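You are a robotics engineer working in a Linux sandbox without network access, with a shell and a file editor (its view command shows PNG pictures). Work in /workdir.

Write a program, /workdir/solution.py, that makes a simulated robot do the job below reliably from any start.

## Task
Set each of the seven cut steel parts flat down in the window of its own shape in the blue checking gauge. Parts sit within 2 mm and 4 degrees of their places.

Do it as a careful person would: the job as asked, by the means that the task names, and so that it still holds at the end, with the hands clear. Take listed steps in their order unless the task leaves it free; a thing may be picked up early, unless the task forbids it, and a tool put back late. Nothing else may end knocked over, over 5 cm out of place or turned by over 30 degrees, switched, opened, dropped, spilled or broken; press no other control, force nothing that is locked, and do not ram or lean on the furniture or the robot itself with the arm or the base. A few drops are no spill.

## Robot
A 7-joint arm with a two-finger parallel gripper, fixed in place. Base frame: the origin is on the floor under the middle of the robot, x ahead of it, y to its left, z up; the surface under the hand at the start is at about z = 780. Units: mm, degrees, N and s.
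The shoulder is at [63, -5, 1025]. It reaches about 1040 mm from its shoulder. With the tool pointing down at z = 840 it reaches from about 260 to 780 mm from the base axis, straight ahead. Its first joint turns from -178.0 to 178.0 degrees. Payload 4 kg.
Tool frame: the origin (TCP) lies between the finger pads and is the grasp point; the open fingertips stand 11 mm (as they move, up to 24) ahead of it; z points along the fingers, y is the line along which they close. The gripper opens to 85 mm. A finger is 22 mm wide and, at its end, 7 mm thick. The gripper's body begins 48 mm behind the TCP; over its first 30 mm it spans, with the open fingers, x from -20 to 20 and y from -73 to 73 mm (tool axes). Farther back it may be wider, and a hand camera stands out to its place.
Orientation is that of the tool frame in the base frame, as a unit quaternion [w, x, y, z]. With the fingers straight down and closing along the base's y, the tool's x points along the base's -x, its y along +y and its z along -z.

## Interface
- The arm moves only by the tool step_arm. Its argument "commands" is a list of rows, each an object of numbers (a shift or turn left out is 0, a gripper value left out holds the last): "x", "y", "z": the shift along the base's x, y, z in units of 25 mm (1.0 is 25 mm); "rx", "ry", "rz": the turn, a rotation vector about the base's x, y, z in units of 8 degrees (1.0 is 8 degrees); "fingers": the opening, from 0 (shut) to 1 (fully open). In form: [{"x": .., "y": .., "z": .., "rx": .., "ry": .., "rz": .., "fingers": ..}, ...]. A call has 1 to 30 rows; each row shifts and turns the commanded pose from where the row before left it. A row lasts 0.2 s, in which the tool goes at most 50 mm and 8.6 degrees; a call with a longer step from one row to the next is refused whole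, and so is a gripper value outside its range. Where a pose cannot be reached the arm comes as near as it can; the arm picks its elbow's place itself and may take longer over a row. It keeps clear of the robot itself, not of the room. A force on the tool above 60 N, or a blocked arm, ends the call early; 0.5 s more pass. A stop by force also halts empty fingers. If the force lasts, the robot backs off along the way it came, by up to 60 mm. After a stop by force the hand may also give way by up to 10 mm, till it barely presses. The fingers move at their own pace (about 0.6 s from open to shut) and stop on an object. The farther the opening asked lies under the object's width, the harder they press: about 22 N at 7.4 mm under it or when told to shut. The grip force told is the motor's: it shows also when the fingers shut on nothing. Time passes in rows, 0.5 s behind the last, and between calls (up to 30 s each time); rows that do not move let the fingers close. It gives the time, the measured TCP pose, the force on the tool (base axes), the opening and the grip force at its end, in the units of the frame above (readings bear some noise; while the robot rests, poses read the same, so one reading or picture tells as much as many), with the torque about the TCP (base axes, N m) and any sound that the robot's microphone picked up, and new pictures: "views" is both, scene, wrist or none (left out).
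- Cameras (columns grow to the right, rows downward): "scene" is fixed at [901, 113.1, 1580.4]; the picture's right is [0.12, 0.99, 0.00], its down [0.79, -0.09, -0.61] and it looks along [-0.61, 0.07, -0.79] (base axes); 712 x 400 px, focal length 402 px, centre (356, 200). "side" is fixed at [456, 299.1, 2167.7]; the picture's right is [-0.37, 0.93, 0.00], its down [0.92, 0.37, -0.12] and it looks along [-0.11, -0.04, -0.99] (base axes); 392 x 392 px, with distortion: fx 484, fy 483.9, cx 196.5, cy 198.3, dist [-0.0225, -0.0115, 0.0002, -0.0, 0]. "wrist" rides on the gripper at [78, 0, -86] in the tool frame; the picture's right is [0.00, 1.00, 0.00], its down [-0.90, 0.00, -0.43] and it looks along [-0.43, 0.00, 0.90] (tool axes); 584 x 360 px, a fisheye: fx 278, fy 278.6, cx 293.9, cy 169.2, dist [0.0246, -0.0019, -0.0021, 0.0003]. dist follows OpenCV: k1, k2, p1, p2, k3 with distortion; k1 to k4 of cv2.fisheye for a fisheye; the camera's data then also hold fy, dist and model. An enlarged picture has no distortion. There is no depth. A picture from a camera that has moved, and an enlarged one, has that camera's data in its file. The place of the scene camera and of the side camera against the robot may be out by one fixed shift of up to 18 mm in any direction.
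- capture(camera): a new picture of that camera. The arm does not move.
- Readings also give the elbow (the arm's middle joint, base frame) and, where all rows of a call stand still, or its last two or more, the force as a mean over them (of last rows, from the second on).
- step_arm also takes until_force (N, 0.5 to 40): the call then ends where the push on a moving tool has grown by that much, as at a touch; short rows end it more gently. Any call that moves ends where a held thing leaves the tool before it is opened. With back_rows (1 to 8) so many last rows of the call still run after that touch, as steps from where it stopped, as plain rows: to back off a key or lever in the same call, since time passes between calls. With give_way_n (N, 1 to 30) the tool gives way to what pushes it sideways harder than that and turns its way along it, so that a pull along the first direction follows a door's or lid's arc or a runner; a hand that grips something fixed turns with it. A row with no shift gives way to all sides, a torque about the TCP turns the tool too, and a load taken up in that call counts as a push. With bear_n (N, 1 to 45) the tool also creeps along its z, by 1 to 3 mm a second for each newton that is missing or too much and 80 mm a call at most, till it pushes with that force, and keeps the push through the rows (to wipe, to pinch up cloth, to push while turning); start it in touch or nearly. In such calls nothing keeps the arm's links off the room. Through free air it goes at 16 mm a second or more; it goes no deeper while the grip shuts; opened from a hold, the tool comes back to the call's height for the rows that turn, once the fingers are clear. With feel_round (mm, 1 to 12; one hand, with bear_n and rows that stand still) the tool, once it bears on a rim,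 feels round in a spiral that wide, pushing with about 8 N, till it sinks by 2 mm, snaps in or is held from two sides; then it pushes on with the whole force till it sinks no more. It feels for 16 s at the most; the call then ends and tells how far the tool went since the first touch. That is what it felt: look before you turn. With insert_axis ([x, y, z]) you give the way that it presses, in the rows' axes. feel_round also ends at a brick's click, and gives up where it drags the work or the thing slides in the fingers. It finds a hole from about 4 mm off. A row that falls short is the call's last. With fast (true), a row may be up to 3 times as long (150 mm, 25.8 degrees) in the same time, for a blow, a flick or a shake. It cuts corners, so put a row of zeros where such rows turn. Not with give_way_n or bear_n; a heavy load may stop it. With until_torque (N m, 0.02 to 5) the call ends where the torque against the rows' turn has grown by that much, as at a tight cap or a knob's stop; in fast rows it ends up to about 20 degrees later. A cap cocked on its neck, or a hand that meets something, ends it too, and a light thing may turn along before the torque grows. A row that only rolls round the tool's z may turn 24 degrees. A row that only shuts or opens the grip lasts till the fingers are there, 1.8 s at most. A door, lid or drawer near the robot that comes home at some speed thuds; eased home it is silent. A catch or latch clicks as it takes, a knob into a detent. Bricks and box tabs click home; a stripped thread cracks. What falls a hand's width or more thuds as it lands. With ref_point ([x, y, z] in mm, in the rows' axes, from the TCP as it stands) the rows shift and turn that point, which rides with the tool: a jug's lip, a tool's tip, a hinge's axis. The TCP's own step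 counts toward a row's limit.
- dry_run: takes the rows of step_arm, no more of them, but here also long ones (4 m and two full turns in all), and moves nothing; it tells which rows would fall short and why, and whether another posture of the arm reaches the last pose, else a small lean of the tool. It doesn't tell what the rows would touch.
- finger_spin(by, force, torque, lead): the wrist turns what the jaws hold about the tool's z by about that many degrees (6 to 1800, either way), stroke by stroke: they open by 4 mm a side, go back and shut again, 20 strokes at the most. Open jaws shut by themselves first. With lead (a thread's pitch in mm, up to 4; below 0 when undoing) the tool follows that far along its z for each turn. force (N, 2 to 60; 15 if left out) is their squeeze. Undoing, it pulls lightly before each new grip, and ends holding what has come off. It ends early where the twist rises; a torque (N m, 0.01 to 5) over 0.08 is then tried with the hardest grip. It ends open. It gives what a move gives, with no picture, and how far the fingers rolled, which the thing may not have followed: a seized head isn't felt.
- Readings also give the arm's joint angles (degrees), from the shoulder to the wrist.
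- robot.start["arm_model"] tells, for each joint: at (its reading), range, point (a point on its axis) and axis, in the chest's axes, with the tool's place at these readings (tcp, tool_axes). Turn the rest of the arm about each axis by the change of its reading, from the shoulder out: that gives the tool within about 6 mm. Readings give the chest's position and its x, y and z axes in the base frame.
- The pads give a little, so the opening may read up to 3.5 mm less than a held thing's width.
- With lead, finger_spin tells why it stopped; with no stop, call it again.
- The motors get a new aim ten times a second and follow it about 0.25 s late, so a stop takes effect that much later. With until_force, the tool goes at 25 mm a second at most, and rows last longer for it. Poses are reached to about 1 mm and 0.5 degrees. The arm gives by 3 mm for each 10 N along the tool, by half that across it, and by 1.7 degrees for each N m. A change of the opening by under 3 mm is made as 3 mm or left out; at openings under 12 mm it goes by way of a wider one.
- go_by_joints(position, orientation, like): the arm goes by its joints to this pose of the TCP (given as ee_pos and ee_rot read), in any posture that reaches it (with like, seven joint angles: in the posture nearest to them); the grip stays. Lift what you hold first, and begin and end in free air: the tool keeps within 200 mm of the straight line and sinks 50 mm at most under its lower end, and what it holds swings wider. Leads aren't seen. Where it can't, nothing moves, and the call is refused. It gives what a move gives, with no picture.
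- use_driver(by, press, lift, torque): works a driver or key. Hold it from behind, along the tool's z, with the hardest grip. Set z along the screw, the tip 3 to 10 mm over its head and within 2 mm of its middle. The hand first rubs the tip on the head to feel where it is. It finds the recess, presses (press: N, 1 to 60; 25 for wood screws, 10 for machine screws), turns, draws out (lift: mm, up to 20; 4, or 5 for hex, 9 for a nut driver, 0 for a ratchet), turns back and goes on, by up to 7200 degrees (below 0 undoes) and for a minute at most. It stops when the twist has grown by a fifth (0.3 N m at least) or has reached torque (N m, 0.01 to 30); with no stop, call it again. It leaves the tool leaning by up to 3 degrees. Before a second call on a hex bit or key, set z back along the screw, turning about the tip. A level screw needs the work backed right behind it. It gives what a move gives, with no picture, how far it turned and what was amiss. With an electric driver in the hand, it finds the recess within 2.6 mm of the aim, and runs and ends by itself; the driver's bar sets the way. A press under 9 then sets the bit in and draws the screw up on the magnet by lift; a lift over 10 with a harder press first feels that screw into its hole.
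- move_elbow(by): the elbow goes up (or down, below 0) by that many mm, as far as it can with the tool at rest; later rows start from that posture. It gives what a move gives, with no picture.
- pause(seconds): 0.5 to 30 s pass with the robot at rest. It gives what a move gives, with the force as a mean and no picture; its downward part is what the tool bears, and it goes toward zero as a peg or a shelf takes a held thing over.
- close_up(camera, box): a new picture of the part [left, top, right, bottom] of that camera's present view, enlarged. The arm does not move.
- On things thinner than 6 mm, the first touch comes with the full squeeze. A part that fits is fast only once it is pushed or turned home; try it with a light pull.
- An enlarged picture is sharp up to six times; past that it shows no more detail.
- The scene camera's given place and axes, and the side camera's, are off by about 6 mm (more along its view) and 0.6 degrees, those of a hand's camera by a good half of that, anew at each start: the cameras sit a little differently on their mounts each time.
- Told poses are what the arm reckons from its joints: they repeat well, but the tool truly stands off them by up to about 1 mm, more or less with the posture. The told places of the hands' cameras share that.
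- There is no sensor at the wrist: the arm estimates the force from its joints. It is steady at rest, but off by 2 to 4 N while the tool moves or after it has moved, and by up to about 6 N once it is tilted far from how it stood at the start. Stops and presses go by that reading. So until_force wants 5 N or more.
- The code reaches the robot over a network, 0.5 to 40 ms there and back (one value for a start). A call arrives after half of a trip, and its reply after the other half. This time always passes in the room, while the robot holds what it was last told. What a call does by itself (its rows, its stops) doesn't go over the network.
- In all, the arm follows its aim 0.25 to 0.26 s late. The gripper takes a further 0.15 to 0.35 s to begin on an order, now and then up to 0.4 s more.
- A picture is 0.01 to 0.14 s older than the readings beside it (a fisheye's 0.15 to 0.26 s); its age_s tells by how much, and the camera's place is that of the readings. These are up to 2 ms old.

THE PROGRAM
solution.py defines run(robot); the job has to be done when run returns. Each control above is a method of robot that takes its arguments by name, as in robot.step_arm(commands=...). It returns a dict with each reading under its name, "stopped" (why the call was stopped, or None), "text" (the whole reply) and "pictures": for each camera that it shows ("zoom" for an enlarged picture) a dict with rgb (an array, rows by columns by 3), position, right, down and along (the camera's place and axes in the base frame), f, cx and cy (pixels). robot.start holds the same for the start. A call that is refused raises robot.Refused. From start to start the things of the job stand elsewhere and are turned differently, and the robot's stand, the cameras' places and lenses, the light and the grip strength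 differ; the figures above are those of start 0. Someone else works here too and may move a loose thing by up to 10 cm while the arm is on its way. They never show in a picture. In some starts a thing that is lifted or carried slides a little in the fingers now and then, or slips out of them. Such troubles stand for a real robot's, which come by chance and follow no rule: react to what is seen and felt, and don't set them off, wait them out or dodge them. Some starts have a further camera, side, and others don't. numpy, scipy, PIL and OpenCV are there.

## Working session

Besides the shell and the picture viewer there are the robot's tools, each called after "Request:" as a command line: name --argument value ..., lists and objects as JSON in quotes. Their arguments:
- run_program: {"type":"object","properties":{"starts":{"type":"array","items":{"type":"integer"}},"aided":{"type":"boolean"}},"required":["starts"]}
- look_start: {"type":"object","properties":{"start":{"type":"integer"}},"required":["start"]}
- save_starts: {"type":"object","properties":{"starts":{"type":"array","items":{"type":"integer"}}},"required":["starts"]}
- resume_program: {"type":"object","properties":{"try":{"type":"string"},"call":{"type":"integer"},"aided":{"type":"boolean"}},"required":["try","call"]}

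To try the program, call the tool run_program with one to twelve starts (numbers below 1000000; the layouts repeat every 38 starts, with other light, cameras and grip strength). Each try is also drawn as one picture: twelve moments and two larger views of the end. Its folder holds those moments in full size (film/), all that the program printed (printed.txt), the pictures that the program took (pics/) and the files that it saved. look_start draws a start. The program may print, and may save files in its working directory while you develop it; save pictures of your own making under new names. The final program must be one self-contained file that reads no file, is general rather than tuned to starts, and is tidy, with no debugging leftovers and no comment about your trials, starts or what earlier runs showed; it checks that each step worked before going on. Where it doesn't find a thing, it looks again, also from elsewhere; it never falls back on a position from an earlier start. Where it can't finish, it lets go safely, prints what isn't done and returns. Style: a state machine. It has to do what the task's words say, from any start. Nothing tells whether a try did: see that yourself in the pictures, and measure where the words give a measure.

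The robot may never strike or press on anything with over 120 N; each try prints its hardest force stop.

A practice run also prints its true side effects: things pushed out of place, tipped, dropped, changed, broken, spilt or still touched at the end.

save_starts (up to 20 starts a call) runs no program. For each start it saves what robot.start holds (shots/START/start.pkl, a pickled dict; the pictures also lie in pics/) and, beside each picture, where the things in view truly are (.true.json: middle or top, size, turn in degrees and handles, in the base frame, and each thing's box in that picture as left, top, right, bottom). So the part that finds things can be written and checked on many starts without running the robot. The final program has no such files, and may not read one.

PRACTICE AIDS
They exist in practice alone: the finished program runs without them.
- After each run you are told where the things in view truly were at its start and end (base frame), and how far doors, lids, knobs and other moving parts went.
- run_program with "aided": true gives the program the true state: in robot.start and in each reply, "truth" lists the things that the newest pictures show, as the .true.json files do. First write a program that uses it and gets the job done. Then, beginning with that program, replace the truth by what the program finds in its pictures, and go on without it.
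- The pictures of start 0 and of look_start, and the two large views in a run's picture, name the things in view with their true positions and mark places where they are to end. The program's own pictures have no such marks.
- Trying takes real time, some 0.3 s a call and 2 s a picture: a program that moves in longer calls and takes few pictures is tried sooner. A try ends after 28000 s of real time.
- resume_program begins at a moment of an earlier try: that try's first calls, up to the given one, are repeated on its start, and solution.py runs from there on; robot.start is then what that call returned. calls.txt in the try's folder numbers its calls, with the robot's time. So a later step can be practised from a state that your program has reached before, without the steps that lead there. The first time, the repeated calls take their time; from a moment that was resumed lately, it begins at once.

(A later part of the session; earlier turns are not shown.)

Request:
run_program --starts '[1,5,9,22,25,34]' --aided true

```text
start 1: the program ran to its end; ended at 233 s after 151 calls; force stops 0; side effects: none; picture: runs/010_start1/film.png
truly, at the start (base frame, mm): cut lug middle [594.0, 172.0, 795.0], turned -125.0 degrees; cut gusset middle [204.0, 565.0, 795.0], turned 92.0 degrees; cut angle middle [733.0, 306.0, 795.0], turned -34.0 degrees; cut tee middle [367.0, 615.0, 795.0], turned -47.0 degrees; cut flange middle [749.0, 189.0, 795.0], turned -130.0 degrees; cut link middle [299.0, 536.0, 795.0], turned 128.0 degrees; cut fork middle [305.0, 671.0, 795.0], turned -34.0 degrees; checking gauge middle [512.0, 400.0, 792.0], turned -45.0 degrees; wide parts board middle [301.0, 604.0, 782.0], turned -42.0 degrees
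truly, at the end (base frame, mm): cut lug middle [470.0, 506.0, 803.0], turned 135.0 degrees; cut gusset middle [525.0, 452.0, 803.0], turned -45.0 degrees; cut angle middle [481.0, 369.0, 803.0], turned 45.0 degrees; cut tee middle [549.0, 301.0, 803.0], turned -155.0 degrees; cut flange middle [414.0, 437.0, 803.0], turned 15.0 degrees; cut link middle [570.0, 404.0, 803.0], turned -60.0 degrees; cut fork middle [620.0, 358.0, 803.0], turned -45.0 degrees; checking gauge middle [512.0, 400.0, 792.0], turned -45.0 degrees; wire brush middle [526.0, 641.0, 794.0], turned 128.0 degrees; wide parts board middle [301.0, 604.0, 782.0], turned -42.0 degrees; sanding block middle [707.0, 453.0, 795.0], turned -53.0 degrees; narrow parts board middle [691.0, 221.0, 782.0], turned -45.0 degrees; near right strap middle [789.0, 678.0, 805.0], turned to -0.0 degrees (shut 0.0, open 50.0); marker pen middle [831.0, 322.0, 789.0], turned -33.0 degrees; near right strap nut middle [816.0, 677.0, 812.0], turned -45.0 degrees; spanner middle [325.0, 849.0, 784.0], turned -39.0 degrees
truly, parts that move: near right strap turns from 0 (shut) to 50 (open) degrees: -0 at the start, -0 to -0 on the way, -0 at the end; near left strap turns from 0 (shut) to 50 (open) degrees: 0 at the start, 0 to 0 on the way, 0 at the end
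angle (732.1 307.0 846.4 yaw -34.0 tilt 0.3) sup 0.92 vis 0.72
== carry angle 
   #135 step_arm n=16 t=214 pos [474.5, 357.6, 860.6] j [12, 50, -36, 76, 11, 62, 92] w 22.0 F [-0.9, 1.2, -3.4] 
== line_up angle 
   #136 close_up
      blue (511.9 399.4 797.3 yaw 135.1 tilt 0.1) sup 1.00 vis 0.33
   #137 close_up
      fit angle (480.7 367.8 845.6 yaw 45.3 tilt 0.6) sup 0.96 vis 0.72
   #138 step_arm n=7 t=216 pos [475.4, 357.8, 841.6] j [13, 52, -36, 77, 11, 60, 92] w 22.0 F [-0.5, 1.3, -1.9] 
   #139 close_up
      fit angle (481.5 368.0 826.5 yaw 45.3 tilt 0.4) sup 0.98 vis 0.72
   #140 step_arm n=5 t=218 pos [475.4, 358.2, 841.8] j [13, 53, -36, 76, 11, 61, 92] w 22.0 F [-0.5, 0.7, -2.4] 
   #141 close_up
      fit angle (481.4 368.3 826.8 yaw 45.2 tilt 0.5) sup 0.90 vis 0.72
== insert angle 
   #142 step_arm n=11 t=220 pos [474.6, 358.5, 827.7] j [13, 53, -36, 77, 12, 59, 92] w 22.0 F [-0.7, 0.1, -2.2] stopped in row 11: the force on the tool changed by as much as was asked; the commanded pose now lies on the row's line, as far along as the tool got
   #143 close_up
      fit angle (480.7 368.7 812.7 yaw 45.1 tilt 0.3) sup 0.92 vis 0.72
== release angle 
   #144 step_arm n=5 t=223 pos [474.7, 358.5, 827.7] j [13, 54, -36, 77, 12, 60, 92] w 29.5 F [-0.6, -0.1, 0.7] 
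   #145 step_arm n=7 t=224 pos [475.4, 358.2, 872.6] j [12, 50, -37, 74, 10, 65, 92] w 29.5 F [-0.4, 0.7, -0.5] 
   #146 close_up
      fit angle (480.5 368.9 812.6 yaw 45.0 tilt 0.4) sup 0.98 vis 0.78
The angle is in its window.
== choose angle 
== check_all angle 
   #147 step_arm n=21 t=229 pos [561.9, 354.5, 930.2] j [34, 57, -3, 36, 2, 96, -1] w 85.3 F [-1.3, -0.2, 0.1] 
   #148 close_up
      fit flange (412.6 436.2 812.5 yaw -164.9 tilt 0.1) sup 0.94 vis 0.79
      fit gusset (524.2 452.2 812.3 yaw -45.1 tilt 1.1) sup 0.96 vis 0.83
      fit link (569.4 404.0 812.7 yaw -60.0 tilt 0.2) sup 0.93 vis 1.00
      fit fork (618.9 358.3 812.5 yaw -44.9 tilt 0.8) sup 0.88 vis 1.00
      fit tee (548.4 300.8 812.8 yaw -154.7 tilt 0.3) sup 0.91 vis 1.00
      fit angle (480.3 368.8 812.6 yaw 44.9 tilt 0.4) sup 0.96 vis 1.00
   #149 step_arm n=7 t=232 pos [461.6, 454.0, 930.8] j [47, 56, -5, 40, 4, 94, -2] w 85.3 F [-0.6, 0.0, 1.3] 
   #150 close_up
      fit lug (469.2 505.7 812.3 yaw 136.4 tilt 0.2) sup 0.90 vis 1.00
== finish angle 
   #151 step_arm n=2 t=232 pos [461.6, 453.9, 930.7] j [47, 56, -5, 40, 4, 94, -2] w 85.3 F [-0.6, 0.1, 1.3] 
All seven parts are in the gauge.
cpu 9 s, calls 151

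start 5: the program ran to its end; ended at 235 s after 151 calls; force stops 0; side effects: none; picture: runs/010_start5/film.png
truly, at the start (base frame, mm): cut lug middle [576.0, -8.0, 794.0], turned 113.0 degrees; cut gusset middle [180.0, 450.0, 795.0], turned 60.0 degrees; cut angle middle [647.0, 154.0, 795.0], turned -40.0 degrees; cut tee middle [331.0, 456.0, 795.0], turned 22.0 degrees; cut flange middle [691.0, 94.0, 795.0], turned -50.0 degrees; cut link middle [224.0, 379.0, 795.0], turned 121.0 degrees; cut fork middle [242.0, 523.0, 795.0], turned 134.0 degrees; wide parts board middle [235.0, 446.0, 782.0], turned -49.0 degrees; wire brush middle [455.0, 499.0, 794.0], turned 128.0 degrees; checking gauge middle [442.0, 258.0, 792.0], turned -45.0 degrees; spanner middle [255.0, 707.0, 784.0], turned -39.0 degrees
truly, at the end (base frame, mm): cut lug middle [400.0, 364.0, 803.0], turned 135.0 degrees; cut gusset middle [455.0, 311.0, 803.0], turned -45.0 degrees; cut angle middle [411.0, 227.0, 803.0], turned 45.0 degrees; cut tee middle [479.0, 160.0, 803.0], turned -155.0 degrees; cut flange middle [343.0, 295.0, 803.0], turned 15.0 degrees; cut link middle [499.0, 262.0, 803.0], turned -60.0 degrees; cut fork middle [549.0, 216.0, 803.0], turned -45.0 degrees; checking gauge middle [442.0, 258.0, 792.0], turned -45.0 degrees; wide parts board middle [235.0, 446.0, 782.0], turned -49.0 degrees; wire brush middle [455.0, 499.0, 794.0], turned 128.0 degrees; sanding block middle [636.0, 311.0, 795.0], turned -53.0 degrees; narrow parts board middle [636.0, 91.0, 782.0], turned -44.0 degrees; marker pen middle [760.0, 181.0, 789.0], turned -33.0 degrees; near right strap middle [719.0, 537.0, 805.0], turned to -0.0 degrees (shut 0.0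, open 50.0); near right strap nut middle [746.0, 536.0, 812.0], turned -45.0 degrees; spanner middle [255.0, 707.0, 784.0], turned -39.0 degrees
truly, parts that move: near right strap turns from 0 (shut) to 50 (open) degrees: -0 at the start, -0 to -0 on the way, -0 at the end; near left strap turns from 0 (shut) to 50 (open) degrees: 0 at the start, 0 to 0 on the way, 0 at the end
.5, 815.6] j [48, 54, -44, 80, 40, 61, 125] w 46.0 F [0.6, -0.9, -1.5] 
== lift fork 
   #135 step_arm n=6 t=214 pos [241.5, 522.3, 858.0] j [48, 51, -46, 78, 38, 66, 127] w 46.0 F [-1.1, 0.3, -3.9] 
   #136 close_up
      fit fork (241.9 522.8 847.9 yaw 134.0 tilt 0.1) sup 0.93 vis 1.00
== carry fork 
   #137 step_arm n=26 t=220 pos [549.2, 216.3, 858.6] j [23, 41, -2, 83, 3, 56, 19] w 46.0 F [0.8, -0.1, -3.7] 
== line_up fork 
   #138 close_up
      blue (441.9 257.8 799.6 yaw 135.1 tilt 0.0) sup 1.00 vis 0.30
   #139 close_up
      fit fork (548.9 215.7 848.5 yaw -44.5 tilt 0.7) sup 0.98 vis 1.00
   #140 step_arm n=7 t=222 pos [549.3, 216.6, 838.5] j [22, 43, -3, 84, 3, 54, 20] w 46.0 F [1.5, -0.6, -4.2] 
   #141 close_up
      fit fork (548.9 216.1 828.5 yaw -44.5 tilt 0.3) sup 0.99 vis 1.00
== insert fork 
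   #142 step_arm n=11 t=225 pos [549.6, 216.6, 823.7] j [22, 44, -3, 85, 3, 51, 20] w 46.0 F [1.2, 0.2, -3.0] stopped in row 11: the force on the tool changed by as much as was asked; the commanded pose now lies on the row's line, as far along as the tool got
   #143 close_up
      fit fork (549.2 216.1 813.6 yaw -44.5 tilt 0.1) sup 0.99 vis 1.00
== release fork 
   #144 step_arm n=5 t=227 pos [549.8, 216.7, 823.7] j [22, 44, -3, 85, 3, 51, 19] w 54.3 F [2.2, 0.0, -0.6] 
   #145 step_arm n=7 t=229 pos [548.9, 216.6, 867.8] j [22, 40, -3, 83, 2, 57, 19] w 54.3 F [0.4, 0.0, -1.3] 
   #146 close_up
      fit fork (549.4 216.2 813.2 yaw -45.1 tilt 0.3) sup 0.98 vis 1.00
The fork is in its window.
== choose fork 
== check_all fork 
   #147 step_arm n=8 t=231 pos [487.1, 207.7, 930.4] j [27, 35, 2, 80, -1, 75, 0] w 85.1 F [1.1, 0.9, -2.4] 
   #148 close_up
      fit angle (412.1 226.8 813.5 yaw 44.9 tilt 0.1) sup 0.99 vis 1.00
      fit link (500.1 262.2 813.4 yaw -60.0 tilt 0.1) sup 0.95 vis 1.00
      fit flange (344.4 294.2 813.7 yaw 15.1 tilt 0.1) sup 0.94 vis 0.95
      fit gusset (456.2 310.7 813.9 yaw -45.0 tilt 0.4) sup 0.97 vis 0.87
      fit fork (549.8 216.2 813.2 yaw -45.0 tilt 0.3) sup 0.90 vis 1.00
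      fit tee (479.3 159.5 813.4 yaw -154.7 tilt 0.1) sup 0.95 vis 1.00
   #149 step_arm n=7 t=234 pos [388.1, 305.4, 930.1] j [40, 32, -4, 85, 2, 72, -2] w 85.1 F [0.9, -2.4, -1.1] 
   #150 close_up
      fit lug (400.7 364.2 813.6 yaw 135.1 tilt 0.2) sup 0.95 vis 1.00
== finish fork 
   #151 step_arm n=2 t=234 pos [388.1, 305.3, 930.0] j [40, 32, -4, 85, 2, 72, -2] w 85.1 F [0.8, -2.5, -1.1] 
All seven parts are in the gauge.
cpu 8 s, calls 151

start 9: the program ran to its end; ended at 256 s after 170 calls; force stops 0; side effects: none; picture: runs/010_start9/film.png
truly, at the start (base frame, mm): cut lug middle [560.0, 19.0, 795.0], turned -109.0 degrees; cut gusset middle [180.0, 396.0, 795.0], turned 85.0 degrees; cut angle middle [648.0, 94.0, 795.0], turned -38.0 degrees; cut tee middle [363.0, 461.0, 795.0], turned -155.0 degrees; cut flange middle [668.0, -54.0, 794.0], turned -74.0 degrees; cut link middle [291.0, 346.0, 795.0], turned 127.0 degrees; cut fork middle [291.0, 500.0, 795.0], turned -39.0 degrees; narrow parts board middle [641.0, 31.0, 782.0], turned -42.0 degrees; checking gauge middle [477.0, 223.0, 792.0], turned -45.0 degrees; tape measure middle [810.0, -46.0, 813.0], turned 35.0 degrees; sanding block middle [672.0, 276.0, 795.0], turned -53.0 degrees; marker pen middle [795.0, 145.0, 789.0], turned -33.0 degrees
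truly, at the end (base frame, mm): cut lug middle [436.0, 329.0, 803.0], turned 135.0 degrees; cut gusset middle [490.0, 275.0, 803.0], turned -45.0 degrees; cut angle middle [446.0, 192.0, 803.0], turned 45.0 degrees; cut tee middle [514.0, 124.0, 803.0], turned -155.0 degrees; cut flange middle [379.0, 260.0, 803.0], turned 15.0 degrees; cut link middle [536.0, 227.0, 803.0], turned -60.0 degrees; cut fork middle [584.0, 182.0, 803.0], turned -45.0 degrees; checking gauge middle [477.0, 223.0, 792.0], turned -45.0 degrees; wire brush middle [491.0, 464.0, 794.0], turned 128.0 degrees; wide parts board middle [282.0, 434.0, 782.0], turned -47.0 degrees; sanding block middle [672.0, 276.0, 795.0], turned -53.0 degrees; narrow parts board middle [641.0, 31.0, 782.0], turned -42.0 degrees; marker pen middle [795.0, 145.0, 789.0], turned -33.0 degrees; near right strap middle [754.0, 501.0, 805.0], turned to -0.0 degrees (shut 0.0, open 50.0); near right strap nut middle [781.0, 500.0, 812.0], turned -45.0 degrees; spanner middle [290.0, 672.0, 784.0], turned -39.0 degrees
truly, parts that move: near right strap turns from 0 (shut) to 50 (open) degrees: -0 at the start, -0 to -0 on the way, -0 at the end; near left strap turns from 0 (shut) to 50 (open) degrees: 0 at the start, 0 to 0 on the way, 0 at the end
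 26, 47, 137] w 24.0 F [0.8, -0.4, -2.7] 
   #155 close_up
      fit link (290.7 345.5 847.7 yaw 127.3 tilt 0.3) sup 0.96 vis 0.82
== carry link 
   #156 step_arm n=27 t=242 pos [540.9, 231.6, 859.7] j [35, 41, 15, 84, -11, 57, 13] w 24.0 F [-0.5, 0.6, -0.9] 
== line_up link 
   #157 close_up
      blue (476.7 223.6 799.1 yaw 135.1 tilt 0.0) sup 1.00 vis 0.34
   #158 close_up
      fit link (535.6 228.5 845.6 yaw -59.9 tilt 2.5) sup 0.98 vis 0.83
   #159 step_arm n=7 t=244 pos [541.0, 231.8, 842.4] j [34, 44, 15, 82, -11, 59, 13] w 24.0 F [1.5, 0.7, -1.9] 
   #160 close_up
      fit link (535.1 228.5 828.5 yaw -59.9 tilt 0.2) sup 0.98 vis 0.83
== insert link 
   #161 step_arm n=11 t=247 pos [541.2, 231.3, 826.9] j [34, 45, 14, 82, -11, 57, 13] w 24.0 F [0.0, 0.4, -1.4] stopped in row 11: the force on the tool changed by as much as was asked; the commanded pose now lies on the row's line, as far along as the tool got
   #162 close_up
      fit link (535.3 228.0 813.1 yaw -59.9 tilt 0.2) sup 0.98 vis 0.83
== release link 
   #163 step_arm n=5 t=249 pos [541.2, 231.3, 826.9] j [34, 45, 14, 82, -11, 57, 13] w 32.4 F [-0.1, 0.5, 0.6] 
   #164 step_arm n=7 t=251 pos [541.0, 231.6, 871.4] j [34, 42, 15, 80, -10, 63, 12] w 32.4 F [1.8, 1.9, 0.5] 
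   #165 close_up
      fit link (535.4 228.2 813.0 yaw -59.9 tilt 0.2) sup 0.99 vis 1.00
The link is in its window.
== choose link 
== check_all link 
   #166 step_arm n=7 t=253 pos [525.8, 174.3, 920.1] j [30, 39, 17, 76, -10, 77, 8] w 84.8 F [-0.7, 0.4, 0.8] 
   #167 close_up
      fit tee (514.3 124.3 813.0 yaw -154.5 tilt 0.2) sup 0.99 vis 1.00
      fit flange (378.5 260.4 813.2 yaw -165.3 tilt 0.1) sup 0.95 vis 0.49
      fit lug (435.0 330.2 812.9 yaw 135.3 tilt 0.6) sup 1.00 vis 0.16
      fit link (535.5 228.2 813.0 yaw -59.8 tilt 0.2) sup 0.93 vis 1.00
      fit gusset (490.3 275.7 813.2 yaw -45.1 tilt 0.9) sup 0.94 vis 0.90
      fit angle (445.9 193.2 813.1 yaw 45.2 tilt 0.1) sup 0.96 vis 1.00
      fit fork (584.2 182.7 813.1 yaw -44.9 tilt 0.3) sup 0.97 vis 1.00
   #168 step_arm n=7 t=255 pos [427.1, 273.2, 920.7] j [44, 34, 12, 85, -6, 72, 6] w 84.8 F [-0.6, -0.9, 1.6] 
   #169 close_up
      fit flange (378.4 260.4 813.3 yaw -164.8 tilt 0.1) sup 0.95 vis 1.00
      fit lug (435.3 329.6 812.9 yaw 135.6 tilt 0.6) sup 0.91 vis 1.00
== finish link 
   #170 step_arm n=3 t=256 pos [427.0, 273.7, 930.2] j [45, 33, 14, 84, -7, 73, 6] w 84.8 F [-0.2, -0.3, 0.9] 
All seven parts are in the gauge.
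cpu 9 s, calls 170

start 22: the program ran to its end; ended at 227 s after 149 calls; force stops 0; side effects: none; picture: runs/010_start22/film.png
truly, at the start (base frame, mm): cut lug middle [693.0, -24.0, 795.0], turned 85.0 degrees; cut gusset middle [253.0, 435.0, 795.0], turned -158.0 degrees; cut angle middle [672.0, 125.0, 795.0], turned -39.0 degrees; cut tee middle [405.0, 483.0, 795.0], turned 38.0 degrees; cut flange middle [798.0, 114.0, 795.0], turned -122.0 degrees; cut link middle [304.0, 373.0, 795.0], turned 126.0 degrees; cut fork middle [321.0, 525.0, 795.0], turned 41.0 degrees; wide parts board middle [308.0, 441.0, 782.0], turned -44.0 degrees
truly, at the end (base frame, mm): cut lug middle [470.0, 364.0, 803.0], turned 135.0 degrees; cut gusset middle [525.0, 310.0, 803.0], turned -45.0 degrees; cut angle middle [482.0, 227.0, 803.0], turned 45.0 degrees; cut tee middle [549.0, 159.0, 803.0], turned -155.0 degrees; cut flange middle [414.0, 295.0, 803.0], turned 15.0 degrees; cut link middle [570.0, 262.0, 803.0], turned -61.0 degrees; cut fork middle [619.0, 217.0, 803.0], turned -45.0 degrees; checking gauge middle [513.0, 258.0, 792.0], turned -45.0 degrees; wide parts board middle [308.0, 441.0, 782.0], turned -44.0 degrees; wire brush middle [526.0, 499.0, 794.0], turned 128.0 degrees; sanding block middle [707.0, 311.0, 795.0], turned -53.0 degrees; narrow parts board middle [692.0, 79.0, 782.0], turned -45.0 degrees; marker pen middle [831.0, 181.0, 789.0], turned -33.0 degrees; near right strap middle [789.0, 537.0, 805.0], turned to -0.0 degrees (shut 0.0, open 50.0); spanner middle [325.0, 707.0, 784.0], turned -39.0 degrees
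truly, parts that move: near right strap turns from 0 (shut) to 50 (open) degrees: -0 at the start, -0 to -0 on the way, -0 at the end; near left strap turns from 0 (shut) to 50 (open) degrees: 0 at the start, 0 to 0 on the way, 0 at the end
 [794.9, 116.3, 860.3] j [25, 63, 35, 43, -20, 65, -38] w 42.0 F [1.2, -1.1, -2.4] 
   #134 close_up
      fit flange (798.1 114.1 847.7 yaw 57.7 tilt 0.1) sup 0.93 vis 1.00
== carry flange 
   #135 step_arm n=24 t=211 pos [414.6, 290.5, 860.1] j [8, 34, -26, 107, -7, 37, 80] w 42.0 F [0.0, -1.2, -3.1] 
== line_up flange 
   #136 close_up
      blue (512.8 257.9 799.0 yaw 135.0 tilt 0.0) sup 1.00 vis 0.30
   #137 close_up
      fit flange (413.8 294.4 847.4 yaw -165.3 tilt 0.6) sup 0.94 vis 1.00
   #138 step_arm n=7 t=213 pos [414.8, 290.9, 840.5] j [9, 36, -26, 108, -6, 34, 80] w 42.0 F [-2.0, -0.1, -1.8] 
   #139 close_up
      fit flange (414.0 294.8 827.9 yaw -165.3 tilt 0.7) sup 0.93 vis 1.00
== insert flange 
   #140 step_arm n=11 t=216 pos [414.7, 291.0, 825.8] j [9, 38, -26, 108, -6, 32, 80] w 42.0 F [-0.7, -0.6, -1.4] stopped in row 11: the force on the tool changed by as much as was asked; the commanded pose now lies on the row's line, as far along as the tool got
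   #141 close_up
      fit flange (413.8 294.9 813.3 yaw -165.4 tilt 0.2) sup 0.96 vis 1.00
== release flange 
   #142 step_arm n=5 t=218 pos [414.7, 291.0, 825.8] j [9, 38, -26, 108, -6, 32, 80] w 49.7 F [-0.1, -0.8, 1.2] 
   #143 step_arm n=7 t=220 pos [415.0, 290.5, 870.5] j [8, 33, -27, 106, -6, 39, 79] w 49.7 F [-1.3, 0.3, 0.6] 
   #144 close_up
      fit flange (413.9 294.7 813.1 yaw -165.3 tilt 0.1) sup 1.00 vis 1.00
The flange is in its window.
== choose flange 
== check_all flange 
   #145 step_arm n=18 t=224 pos [565.0, 209.5, 929.9] j [26, 45, 8, 61, -5, 84, 4] w 85.2 F [-2.0, -1.3, 2.6] 
   #146 close_up
      fit lug (470.3 363.8 812.8 yaw 134.7 tilt 0.3) sup 0.94 vis 0.13
      fit tee (549.1 158.5 813.3 yaw -154.7 tilt 0.1) sup 0.92 vis 1.00
      fit gusset (525.3 310.0 813.0 yaw -44.9 tilt 0.8) sup 0.96 vis 0.90
      fit angle (482.0 226.7 813.2 yaw 45.0 tilt 0.2) sup 0.98 vis 1.00
      fit fork (619.4 216.3 813.4 yaw -44.9 tilt 0.3) sup 0.89 vis 1.00
      fit link (570.4 261.9 813.0 yaw -60.9 tilt 0.1) sup 0.96 vis 1.00
      fit flange (414.0 294.6 813.1 yaw -165.8 tilt 0.1) sup 0.89 vis 0.67
   #147 step_arm n=7 t=226 pos [465.6, 309.4, 930.2] j [40, 40, 5, 71, -2, 79, 2] w 85.2 F [-0.8, -2.0, 0.1] 
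   #148 close_up
      fit lug (470.3 364.0 812.9 yaw 134.8 tilt 0.3) sup 0.94 vis 1.00
== finish flange 
   #149 step_arm n=2 t=228 pos [465.6, 309.4, 930.2] j [40, 40, 5, 71, -2, 79, 2] w 85.2 F [-0.9, -2.1, 0.1] 
All seven parts are in the gauge.
cpu 8 s, calls 149

start 25: the program ran to its end; ended at 260 s after 173 calls; force stops 0; side effects: none; picture: runs/010_start25/film.png
truly, at the start (base frame, mm): cut lug middle [531.0, 134.0, 795.0], turned -32.0 degrees; cut gusset middle [151.0, 549.0, 795.0], turned 45.0 degrees; cut angle middle [572.0, 247.0, 795.0], turned -25.0 degrees; cut tee middle [276.0, 520.0, 795.0], turned -55.0 degrees; cut flange middle [705.0, 190.0, 794.0], turned 110.0 degrees; cut link middle [194.0, 472.0, 795.0], turned 124.0 degrees; cut fork middle [179.0, 625.0, 795.0], turned 30.0 degrees; narrow parts board middle [585.0, 185.0, 782.0], turned -45.0 degrees; tape measure middle [739.0, 96.0, 813.0], turned 35.0 degrees
truly, at the end (base frame, mm): cut lug middle [364.0, 471.0, 803.0], turned 135.0 degrees; cut gusset middle [419.0, 416.0, 803.0], turned -45.0 degrees; cut angle middle [375.0, 334.0, 803.0], turned 45.0 degrees; cut tee middle [444.0, 265.0, 803.0], turned -155.0 degrees; cut flange middle [308.0, 401.0, 803.0], turned -165.0 degrees; cut link middle [465.0, 368.0, 803.0], turned -60.0 degrees; cut fork middle [514.0, 323.0, 803.0], turned -45.0 degrees; checking gauge middle [406.0, 364.0, 792.0], turned -45.0 degrees; wide parts board middle [219.0, 552.0, 782.0], turned -45.0 degrees; wire brush middle [420.0, 605.0, 794.0], turned 128.0 degrees; sanding block middle [601.0, 417.0, 795.0], turned -53.0 degrees; narrow parts board middle [585.0, 186.0, 782.0], turned -45.0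 degrees; near right strap middle [683.0, 643.0, 805.0], turned to -0.0 degrees (shut 0.0, open 50.0); marker pen middle [725.0, 287.0, 789.0], turned -33.0 degrees; near right strap nut middle [710.0, 642.0, 812.0], turned -45.0 degrees; spanner middle [219.0, 813.0, 784.0], turned -39.0 degrees
truly, parts that move: near right strap turns from 0 (shut) to 50 (open) degrees: -0 at the start, -0 to -0 on the way, -0 at the end; near left strap turns from 0 (shut) to 50 (open) degrees: 0 at the start, 0 to 0 on the way, 0 at the end
8 190.4 851.9 yaw -69.4 tilt 10.2) sup 0.95 vis 1.00
== carry flange 
   #157 step_arm n=26 t=243 pos [307.3, 399.6, 858.9] j [39, 34, -24, 102, 13, 43, 36] w 42.0 F [0.4, 0.5, -5.1] 
== line_up flange 
   #158 close_up
      blue (407.0 365.5 799.4 yaw 135.1 tilt 0.1) sup 1.00 vis 0.31
   #159 close_up
      fit flange (307.3 400.6 847.4 yaw 14.9 tilt 0.1) sup 0.95 vis 1.00
   #160 step_arm n=7 t=245 pos [307.3, 400.8, 839.6] j [40, 36, -24, 103, 14, 40, 36] w 42.0 F [0.8, 1.3, -2.0] 
   #161 close_up
      fit flange (307.3 401.8 828.2 yaw 14.9 tilt 0.1) sup 0.94 vis 1.00
   #162 step_arm n=4 t=247 pos [307.3, 400.8, 839.7] j [40, 36, -24, 103, 14, 40, 36] w 42.0 F [0.6, 1.1, -2.1] 
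   #163 close_up
      fit flange (307.3 401.8 828.3 yaw 14.9 tilt 0.1) sup 0.94 vis 1.00
== insert flange 
   #164 step_arm n=11 t=250 pos [307.8, 401.5, 825.2] j [40, 38, -23, 103, 15, 38, 35] w 42.0 F [0.0, 1.7, -1.9] stopped in row 11: the force on the tool changed by as much as was asked; the commanded pose now lies on the row's line, as far along as the tool got
   #165 close_up
      fit flange (307.8 402.5 813.8 yaw 14.9 tilt 0.0) sup 0.95 vis 1.00
== release flange 
   #166 step_arm n=5 t=251 pos [307.8, 401.5, 825.2] j [40, 38, -23, 103, 15, 38, 35] w 49.5 F [-0.9, 1.0, 0.9] 
   #167 step_arm n=7 t=253 pos [308.2, 401.0, 870.1] j [38, 33, -25, 101, 13, 44, 37] w 49.5 F [1.1, 0.2, 0.1] 
   #168 close_up
      fit flange (308.0 402.3 813.6 yaw 14.9 tilt 0.2) sup 0.99 vis 1.00
The flange is in its window.
== choose flange 
== check_all flange 
   #169 step_arm n=15 t=257 pos [456.8, 318.7, 925.5] j [36, 40, -5, 71, 3, 78, -2] w 85.2 F [-1.4, 1.6, 0.1] 
   #170 close_up
      fit gusset (419.7 417.3 813.8 yaw -44.5 tilt 0.7) sup 0.97 vis 0.81
      fit tee (444.6 266.4 813.9 yaw -155.2 tilt 0.3) sup 0.94 vis 1.00
      fit link (465.2 369.1 813.5 yaw -59.5 tilt 0.0) sup 0.92 vis 1.00
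      fit fork (514.4 323.8 813.6 yaw -44.9 tilt 0.3) sup 0.92 vis 1.00
      fit flange (308.6 401.7 813.6 yaw 15.3 tilt 0.2) sup 0.94 vis 0.66
      fit angle (375.9 334.5 813.5 yaw 45.2 tilt 0.2) sup 0.99 vis 1.00
   #171 step_arm n=7 t=259 pos [356.3, 417.2, 925.9] j [50, 41, -9, 70, 6, 79, -5] w 85.2 F [1.3, 1.0, -0.4] 
   #172 close_up
      fit lug (364.8 471.4 813.6 yaw 134.8 tilt 0.2) sup 0.93 vis 1.00
== finish flange 
   #173 step_arm n=3 t=260 pos [356.3, 417.3, 930.9] j [50, 41, -9, 70, 6, 80, -5] w 85.2 F [0.6, -0.1, -3.1] 
All seven parts are in the gauge.
cpu 9 s, calls 173

start 34: the program ran to its end; ended at 231 s after 155 calls; force stops 0; side effects: none; picture: runs/010_start34/film.png
truly, at the start (base frame, mm): cut lug middle [531.0, 257.0, 795.0], turned 75.0 degrees; cut gusset middle [150.0, 639.0, 795.0], turned 140.0 degrees; cut angle middle [629.0, 361.0, 795.0], turned -36.0 degrees; cut tee middle [329.0, 657.0, 795.0], turned 37.0 degrees; cut flange middle [662.0, 239.0, 795.0], turned -90.0 degrees; cut link middle [242.0, 591.0, 795.0], turned 125.0 degrees; cut fork middle [266.0, 769.0, 795.0], turned -19.0 degrees; wide parts board middle [248.0, 658.0, 782.0], turned -45.0 degrees
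truly, at the end (base frame, mm): cut lug middle [400.0, 577.0, 803.0], turned 135.0 degrees; cut gusset middle [455.0, 523.0, 803.0], turned -45.0 degrees; cut angle middle [411.0, 440.0, 803.0], turned 45.0 degrees; cut tee middle [479.0, 372.0, 803.0], turned -155.0 degrees; cut flange middle [343.0, 506.0, 803.0], turned 15.0 degrees; cut link middle [500.0, 475.0, 803.0], turned -60.0 degrees; cut fork middle [549.0, 429.0, 803.0], turned -45.0 degrees; checking gauge middle [442.0, 470.0, 792.0], turned -45.0 degrees; wide parts board middle [248.0, 658.0, 782.0], turned -45.0 degrees; wire brush middle [455.0, 711.0, 794.0], turned 128.0 degrees; sanding block middle [636.0, 523.0, 795.0], turned -53.0 degrees; narrow parts board middle [623.0, 299.0, 782.0], turned -40.0 degrees; near right strap middle [719.0, 748.0, 805.0], turned to -0.0 degrees (shut 0.0, open 50.0); marker pen middle [760.0, 392.0, 789.0], turned -33.0 degrees; near right strap nut middle [746.0, 747.0, 812.0], turned -45.0 degrees; spanner middle [255.0, 919.0, 784.0], turned -39.0 degrees
truly, parts that move: near right strap turns from 0 (shut) to 50 (open) degrees: -0 at the start, -0 to -0 on the way, -0 at the end; near left strap turns from 0 (shut) to 50 (open) degrees: 0 at the start, 0 to 0 on the way, 0 at the end
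 sup 0.93 vis 1.00
== carry fork 
   #139 step_arm n=26 t=215 pos [546.5, 426.7, 861.3] j [39, 41, -3, 88, 0, 26, 4] w 45.9 F [-0.4, -0.2, -4.3] 
== line_up fork 
   #140 close_up
      blue (441.5 470.9 799.4 yaw 134.9 tilt 0.0) sup 1.00 vis 0.16
   #141 close_up
      fit fork (549.4 429.8 848.7 yaw -45.5 tilt 0.5) sup 0.94 vis 1.00
   #142 step_arm n=7 t=217 pos [545.9, 426.5, 841.4] j [39, 43, -3, 90, 0, 23, 4] w 45.9 F [-0.6, -0.1, -6.3] 
   #143 close_up
      fit fork (549.0 429.7 828.9 yaw -45.5 tilt 0.2) sup 0.92 vis 1.00
   #144 step_arm n=5 t=218 pos [545.2, 426.1, 840.5] j [39, 43, -3, 90, 0, 22, 4] w 45.9 F [-1.0, -0.1, -6.1] 
   #145 close_up
      fit fork (548.2 429.3 828.0 yaw -45.5 tilt 0.3) sup 0.95 vis 1.00
== insert fork 
   #146 step_arm n=11 t=221 pos [545.2, 425.7, 826.4] j [39, 44, -3, 90, 0, 21, 4] w 45.9 F [-0.9, -0.4, -3.6] stopped in row 11: the force on the tool changed by as much as was asked; the commanded pose now lies on the row's line, as far along as the tool got
   #147 close_up
      fit fork (548.3 428.9 813.9 yaw -45.4 tilt 0.6) sup 0.94 vis 1.00
== release fork 
   #148 step_arm n=5 t=223 pos [545.4, 425.9, 826.4] j [39, 44, -3, 90, 0, 21, 4] w 53.6 F [-0.9, -0.2, -1.8] 
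   #149 step_arm n=7 t=225 pos [545.3, 425.8, 871.1] j [39, 40, -3, 88, 0, 27, 4] w 53.6 F [0.5, 0.4, -2.4] 
   #150 close_up
      fit fork (548.7 429.2 813.7 yaw -45.5 tilt 2.4) sup 0.99 vis 1.00
The fork is in its window.
== choose fork 
== check_all fork 
   #151 step_arm n=9 t=228 pos [495.0, 423.5, 931.5] j [44, 56, -1, 39, 0, 96, 0] w 85.2 F [-0.1, 0.1, 1.3] 
   #152 close_up
      fit tee (479.3 371.9 813.7 yaw -155.8 tilt 0.8) sup 0.94 vis 1.00
      fit gusset (455.1 522.7 813.1 yaw -45.4 tilt 0.9) sup 0.95 vis 0.79
      fit flange (343.9 506.7 813.5 yaw 15.4 tilt 0.0) sup 0.90 vis 0.51
      fit fork (549.1 428.9 813.7 yaw -45.5 tilt 2.4) sup 0.92 vis 1.00
      fit angle (411.0 440.2 813.3 yaw 45.3 tilt 0.2) sup 0.89 vis 1.00
      fit link (500.1 475.0 813.2 yaw -60.1 tilt 0.2) sup 0.92 vis 1.00
   #153 step_arm n=7 t=230 pos [394.7, 523.1, 932.0] j [57, 59, -3, 32, 2, 99, 0] w 85.2 F [-0.7, 0.1, 1.0] 
   #154 close_up
      fit lug (399.8 577.0 813.3 yaw 136.5 tilt 0.1) sup 0.88 vis 1.00
      fit flange (342.9 506.7 813.5 yaw 15.0 tilt 0.1) sup 0.90 vis 1.00
== finish fork 
   #155 step_arm n=2 t=231 pos [394.8, 523.0, 932.2] j [57, 59, -3, 32, 2, 99, 0] w 85.2 F [-0.7, 0.2, 0.9] 
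All seven parts are in the gauge.
cpu 9 s, calls 155
```

```bash
cd /workdir; ls runs
```

```text
002_start1
004_start0
005_start0
006_start0
007_start0
008_start0
009_start0
010_start1
010_start22
010_start25
010_start34
010_start5
010_start9
```

```bash
cd /workdir && ls && ls runs && wc -l src/*.py && cat build.sh && cat dev.py
```

```text
X0.pkl
blue.npy
build.sh
dev.py
devsol.py
ev.sh
explore_common.py
he0.pkl
m1.py
m2.py
m3.py
m4.py
mont.py
pic.py
pics
poses.pkl
replay.py
runs
shapes0.py
sheet.py
shots
showtags.py
solution.py
src
start0
t1.py
t2.py
t3.py
t4.py
t5.py
v
vis.py
002_start1
004_start0
005_start0
006_start0
007_start0
008_start0
009_start0
010_start1
010_start22
010_start25
010_start34
010_start5
010_start9
  228 src/a_geometry.py
  190 src/b_vision.py
  105 src/c_search.py
  181 src/d_robot.py
  134 src/e_grasp.py
  428 src/f_job.py
 1266 total
#!/bin/bash
cd /workdir
python3 - "$1" <<'PY'
import glob,sys
t="\n\n\n".join(open(f).read().strip("\n") for f in sorted(glob.glob('src/*.py')))+"\n"
open('vis.py','w').write(t)
open('devsol.py','w').write(t+open('dev.py').read())
open('solution.py','w').write(t if sys.argv[1]=='final' else t+open('dev.py').read())
PY
python3 -c "import ast;ast.parse(open('/workdir/solution.py').read())"; wc -l vis.py


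# ======== development wrapper (never part of the final program) ========
import pickle as _pickle, time as _time, traceback as _tb, copy as _copy
class _Rec:
    def __init__(s, robot):
        s._r=robot; s.start=robot.start; s.Refused=robot.Refused; s.log=[]
    def __getattr__(s,k):
        f=getattr(s._r,k)
        def g(**kw):
            try: r=f(**kw)
            except s.Refused as e:
                s.log.append((k,kw,str(e))); raise
            s.log.append((k,kw,r))
            if k!='close_up' and k!='capture':
                print('   #%d %s n=%s t=%.0f pos %s j %s w %.1f F %s %s'%(len(s.log),k,len(kw.get('commands',[])),r.get('clock',0),r['ee_pos'],[round(j) for j in r['joint angles']],r['width'],r['wrist_force'],r.get('stopped') or ''))
                for l in r['text'].split('\n'):
                    if 'out of reach' in l or 'sound' in l or 'heard' in l: print('      !!',l[:200])
            else: print('   #%d %s'%(len(s.log),k))
            return r
        return g
def _fmt(p): return '(%.1f %.1f %.1f yaw %.1f tilt %.1f)'%(*p[:3,3],yaw_of(p),tilt_of(p))
def _trace():
    g=globals()
    def wrapfn(name,show):
        f=g[name]
        def h(*a,**k):
            r=f(*a,**k); show(r,*a,**k); return r
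        g[name]=h
    depth=[0]
    fp=g['find_part']
    def fp2(name,*a,**k):
        depth[0]+=1; t=_time.process_time(); r=fp(name,*a,**k); depth[0]-=1
        if r: print('      found',name,_fmt(r.pose),'sup %.2f vis %.2f'%(r.support,r.visible),'%.1fs'%(_time.process_time()-t))
        return r
    g['find_part']=fp2
    wrapfn('fit_part',lambda r,n,*a,**k: depth[0] or r.visible==0 or print('      fit',n,_fmt(r.pose),'sup %.2f vis %.2f'%(r.support,r.visible)))
    wrapfn('fit_outline',lambda r,p,v,e,f,*a,**k: f is blue_edge and print('      blue',_fmt(r.pose),'sup %.2f vis %.2f'%(r.support,r.visible)))
    wrapfn('calibrate',lambda r,m,*a: print('      calib',(inverse(m)@r[0])[:3,3].round(2),rotation_vector(inverse(m)@r[0]).round(2),_fmt(r[1]),'misfit %.2f'%r[2]))
    for n in 'find_gauge measure_gauge choose search inspect plan approach grip lift carry line_up insert release dropped put_aside recover check_all finish'.split():
        def mk(n,f):
            def h(s,*a):
                print('==',n,s.name or '', ('grip %s lean %.0f open %.0f'%(s.grasp.key,tilt_of(s.grasp.tool),s.grasp.opening)) if n=='approach' else ''); return f(s,*a)
            return h
        if hasattr(Job,n): setattr(Job,n,mk(n,getattr(Job,n)))
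_run=run
def run(robot):
    _trace(); rec=_Rec(robot); t=_time.process_time()
    try: _run(rec)
    except Exception: print(_tb.format_exc()); raise
    finally:
        print('cpu %.0f s, calls %d'%(_time.process_time()-t,len(rec.log)))
        if getattr(robot,'replay',None) is not True: _pickle.dump((rec.start,rec.log),open('rec.pkl','wb'))
```

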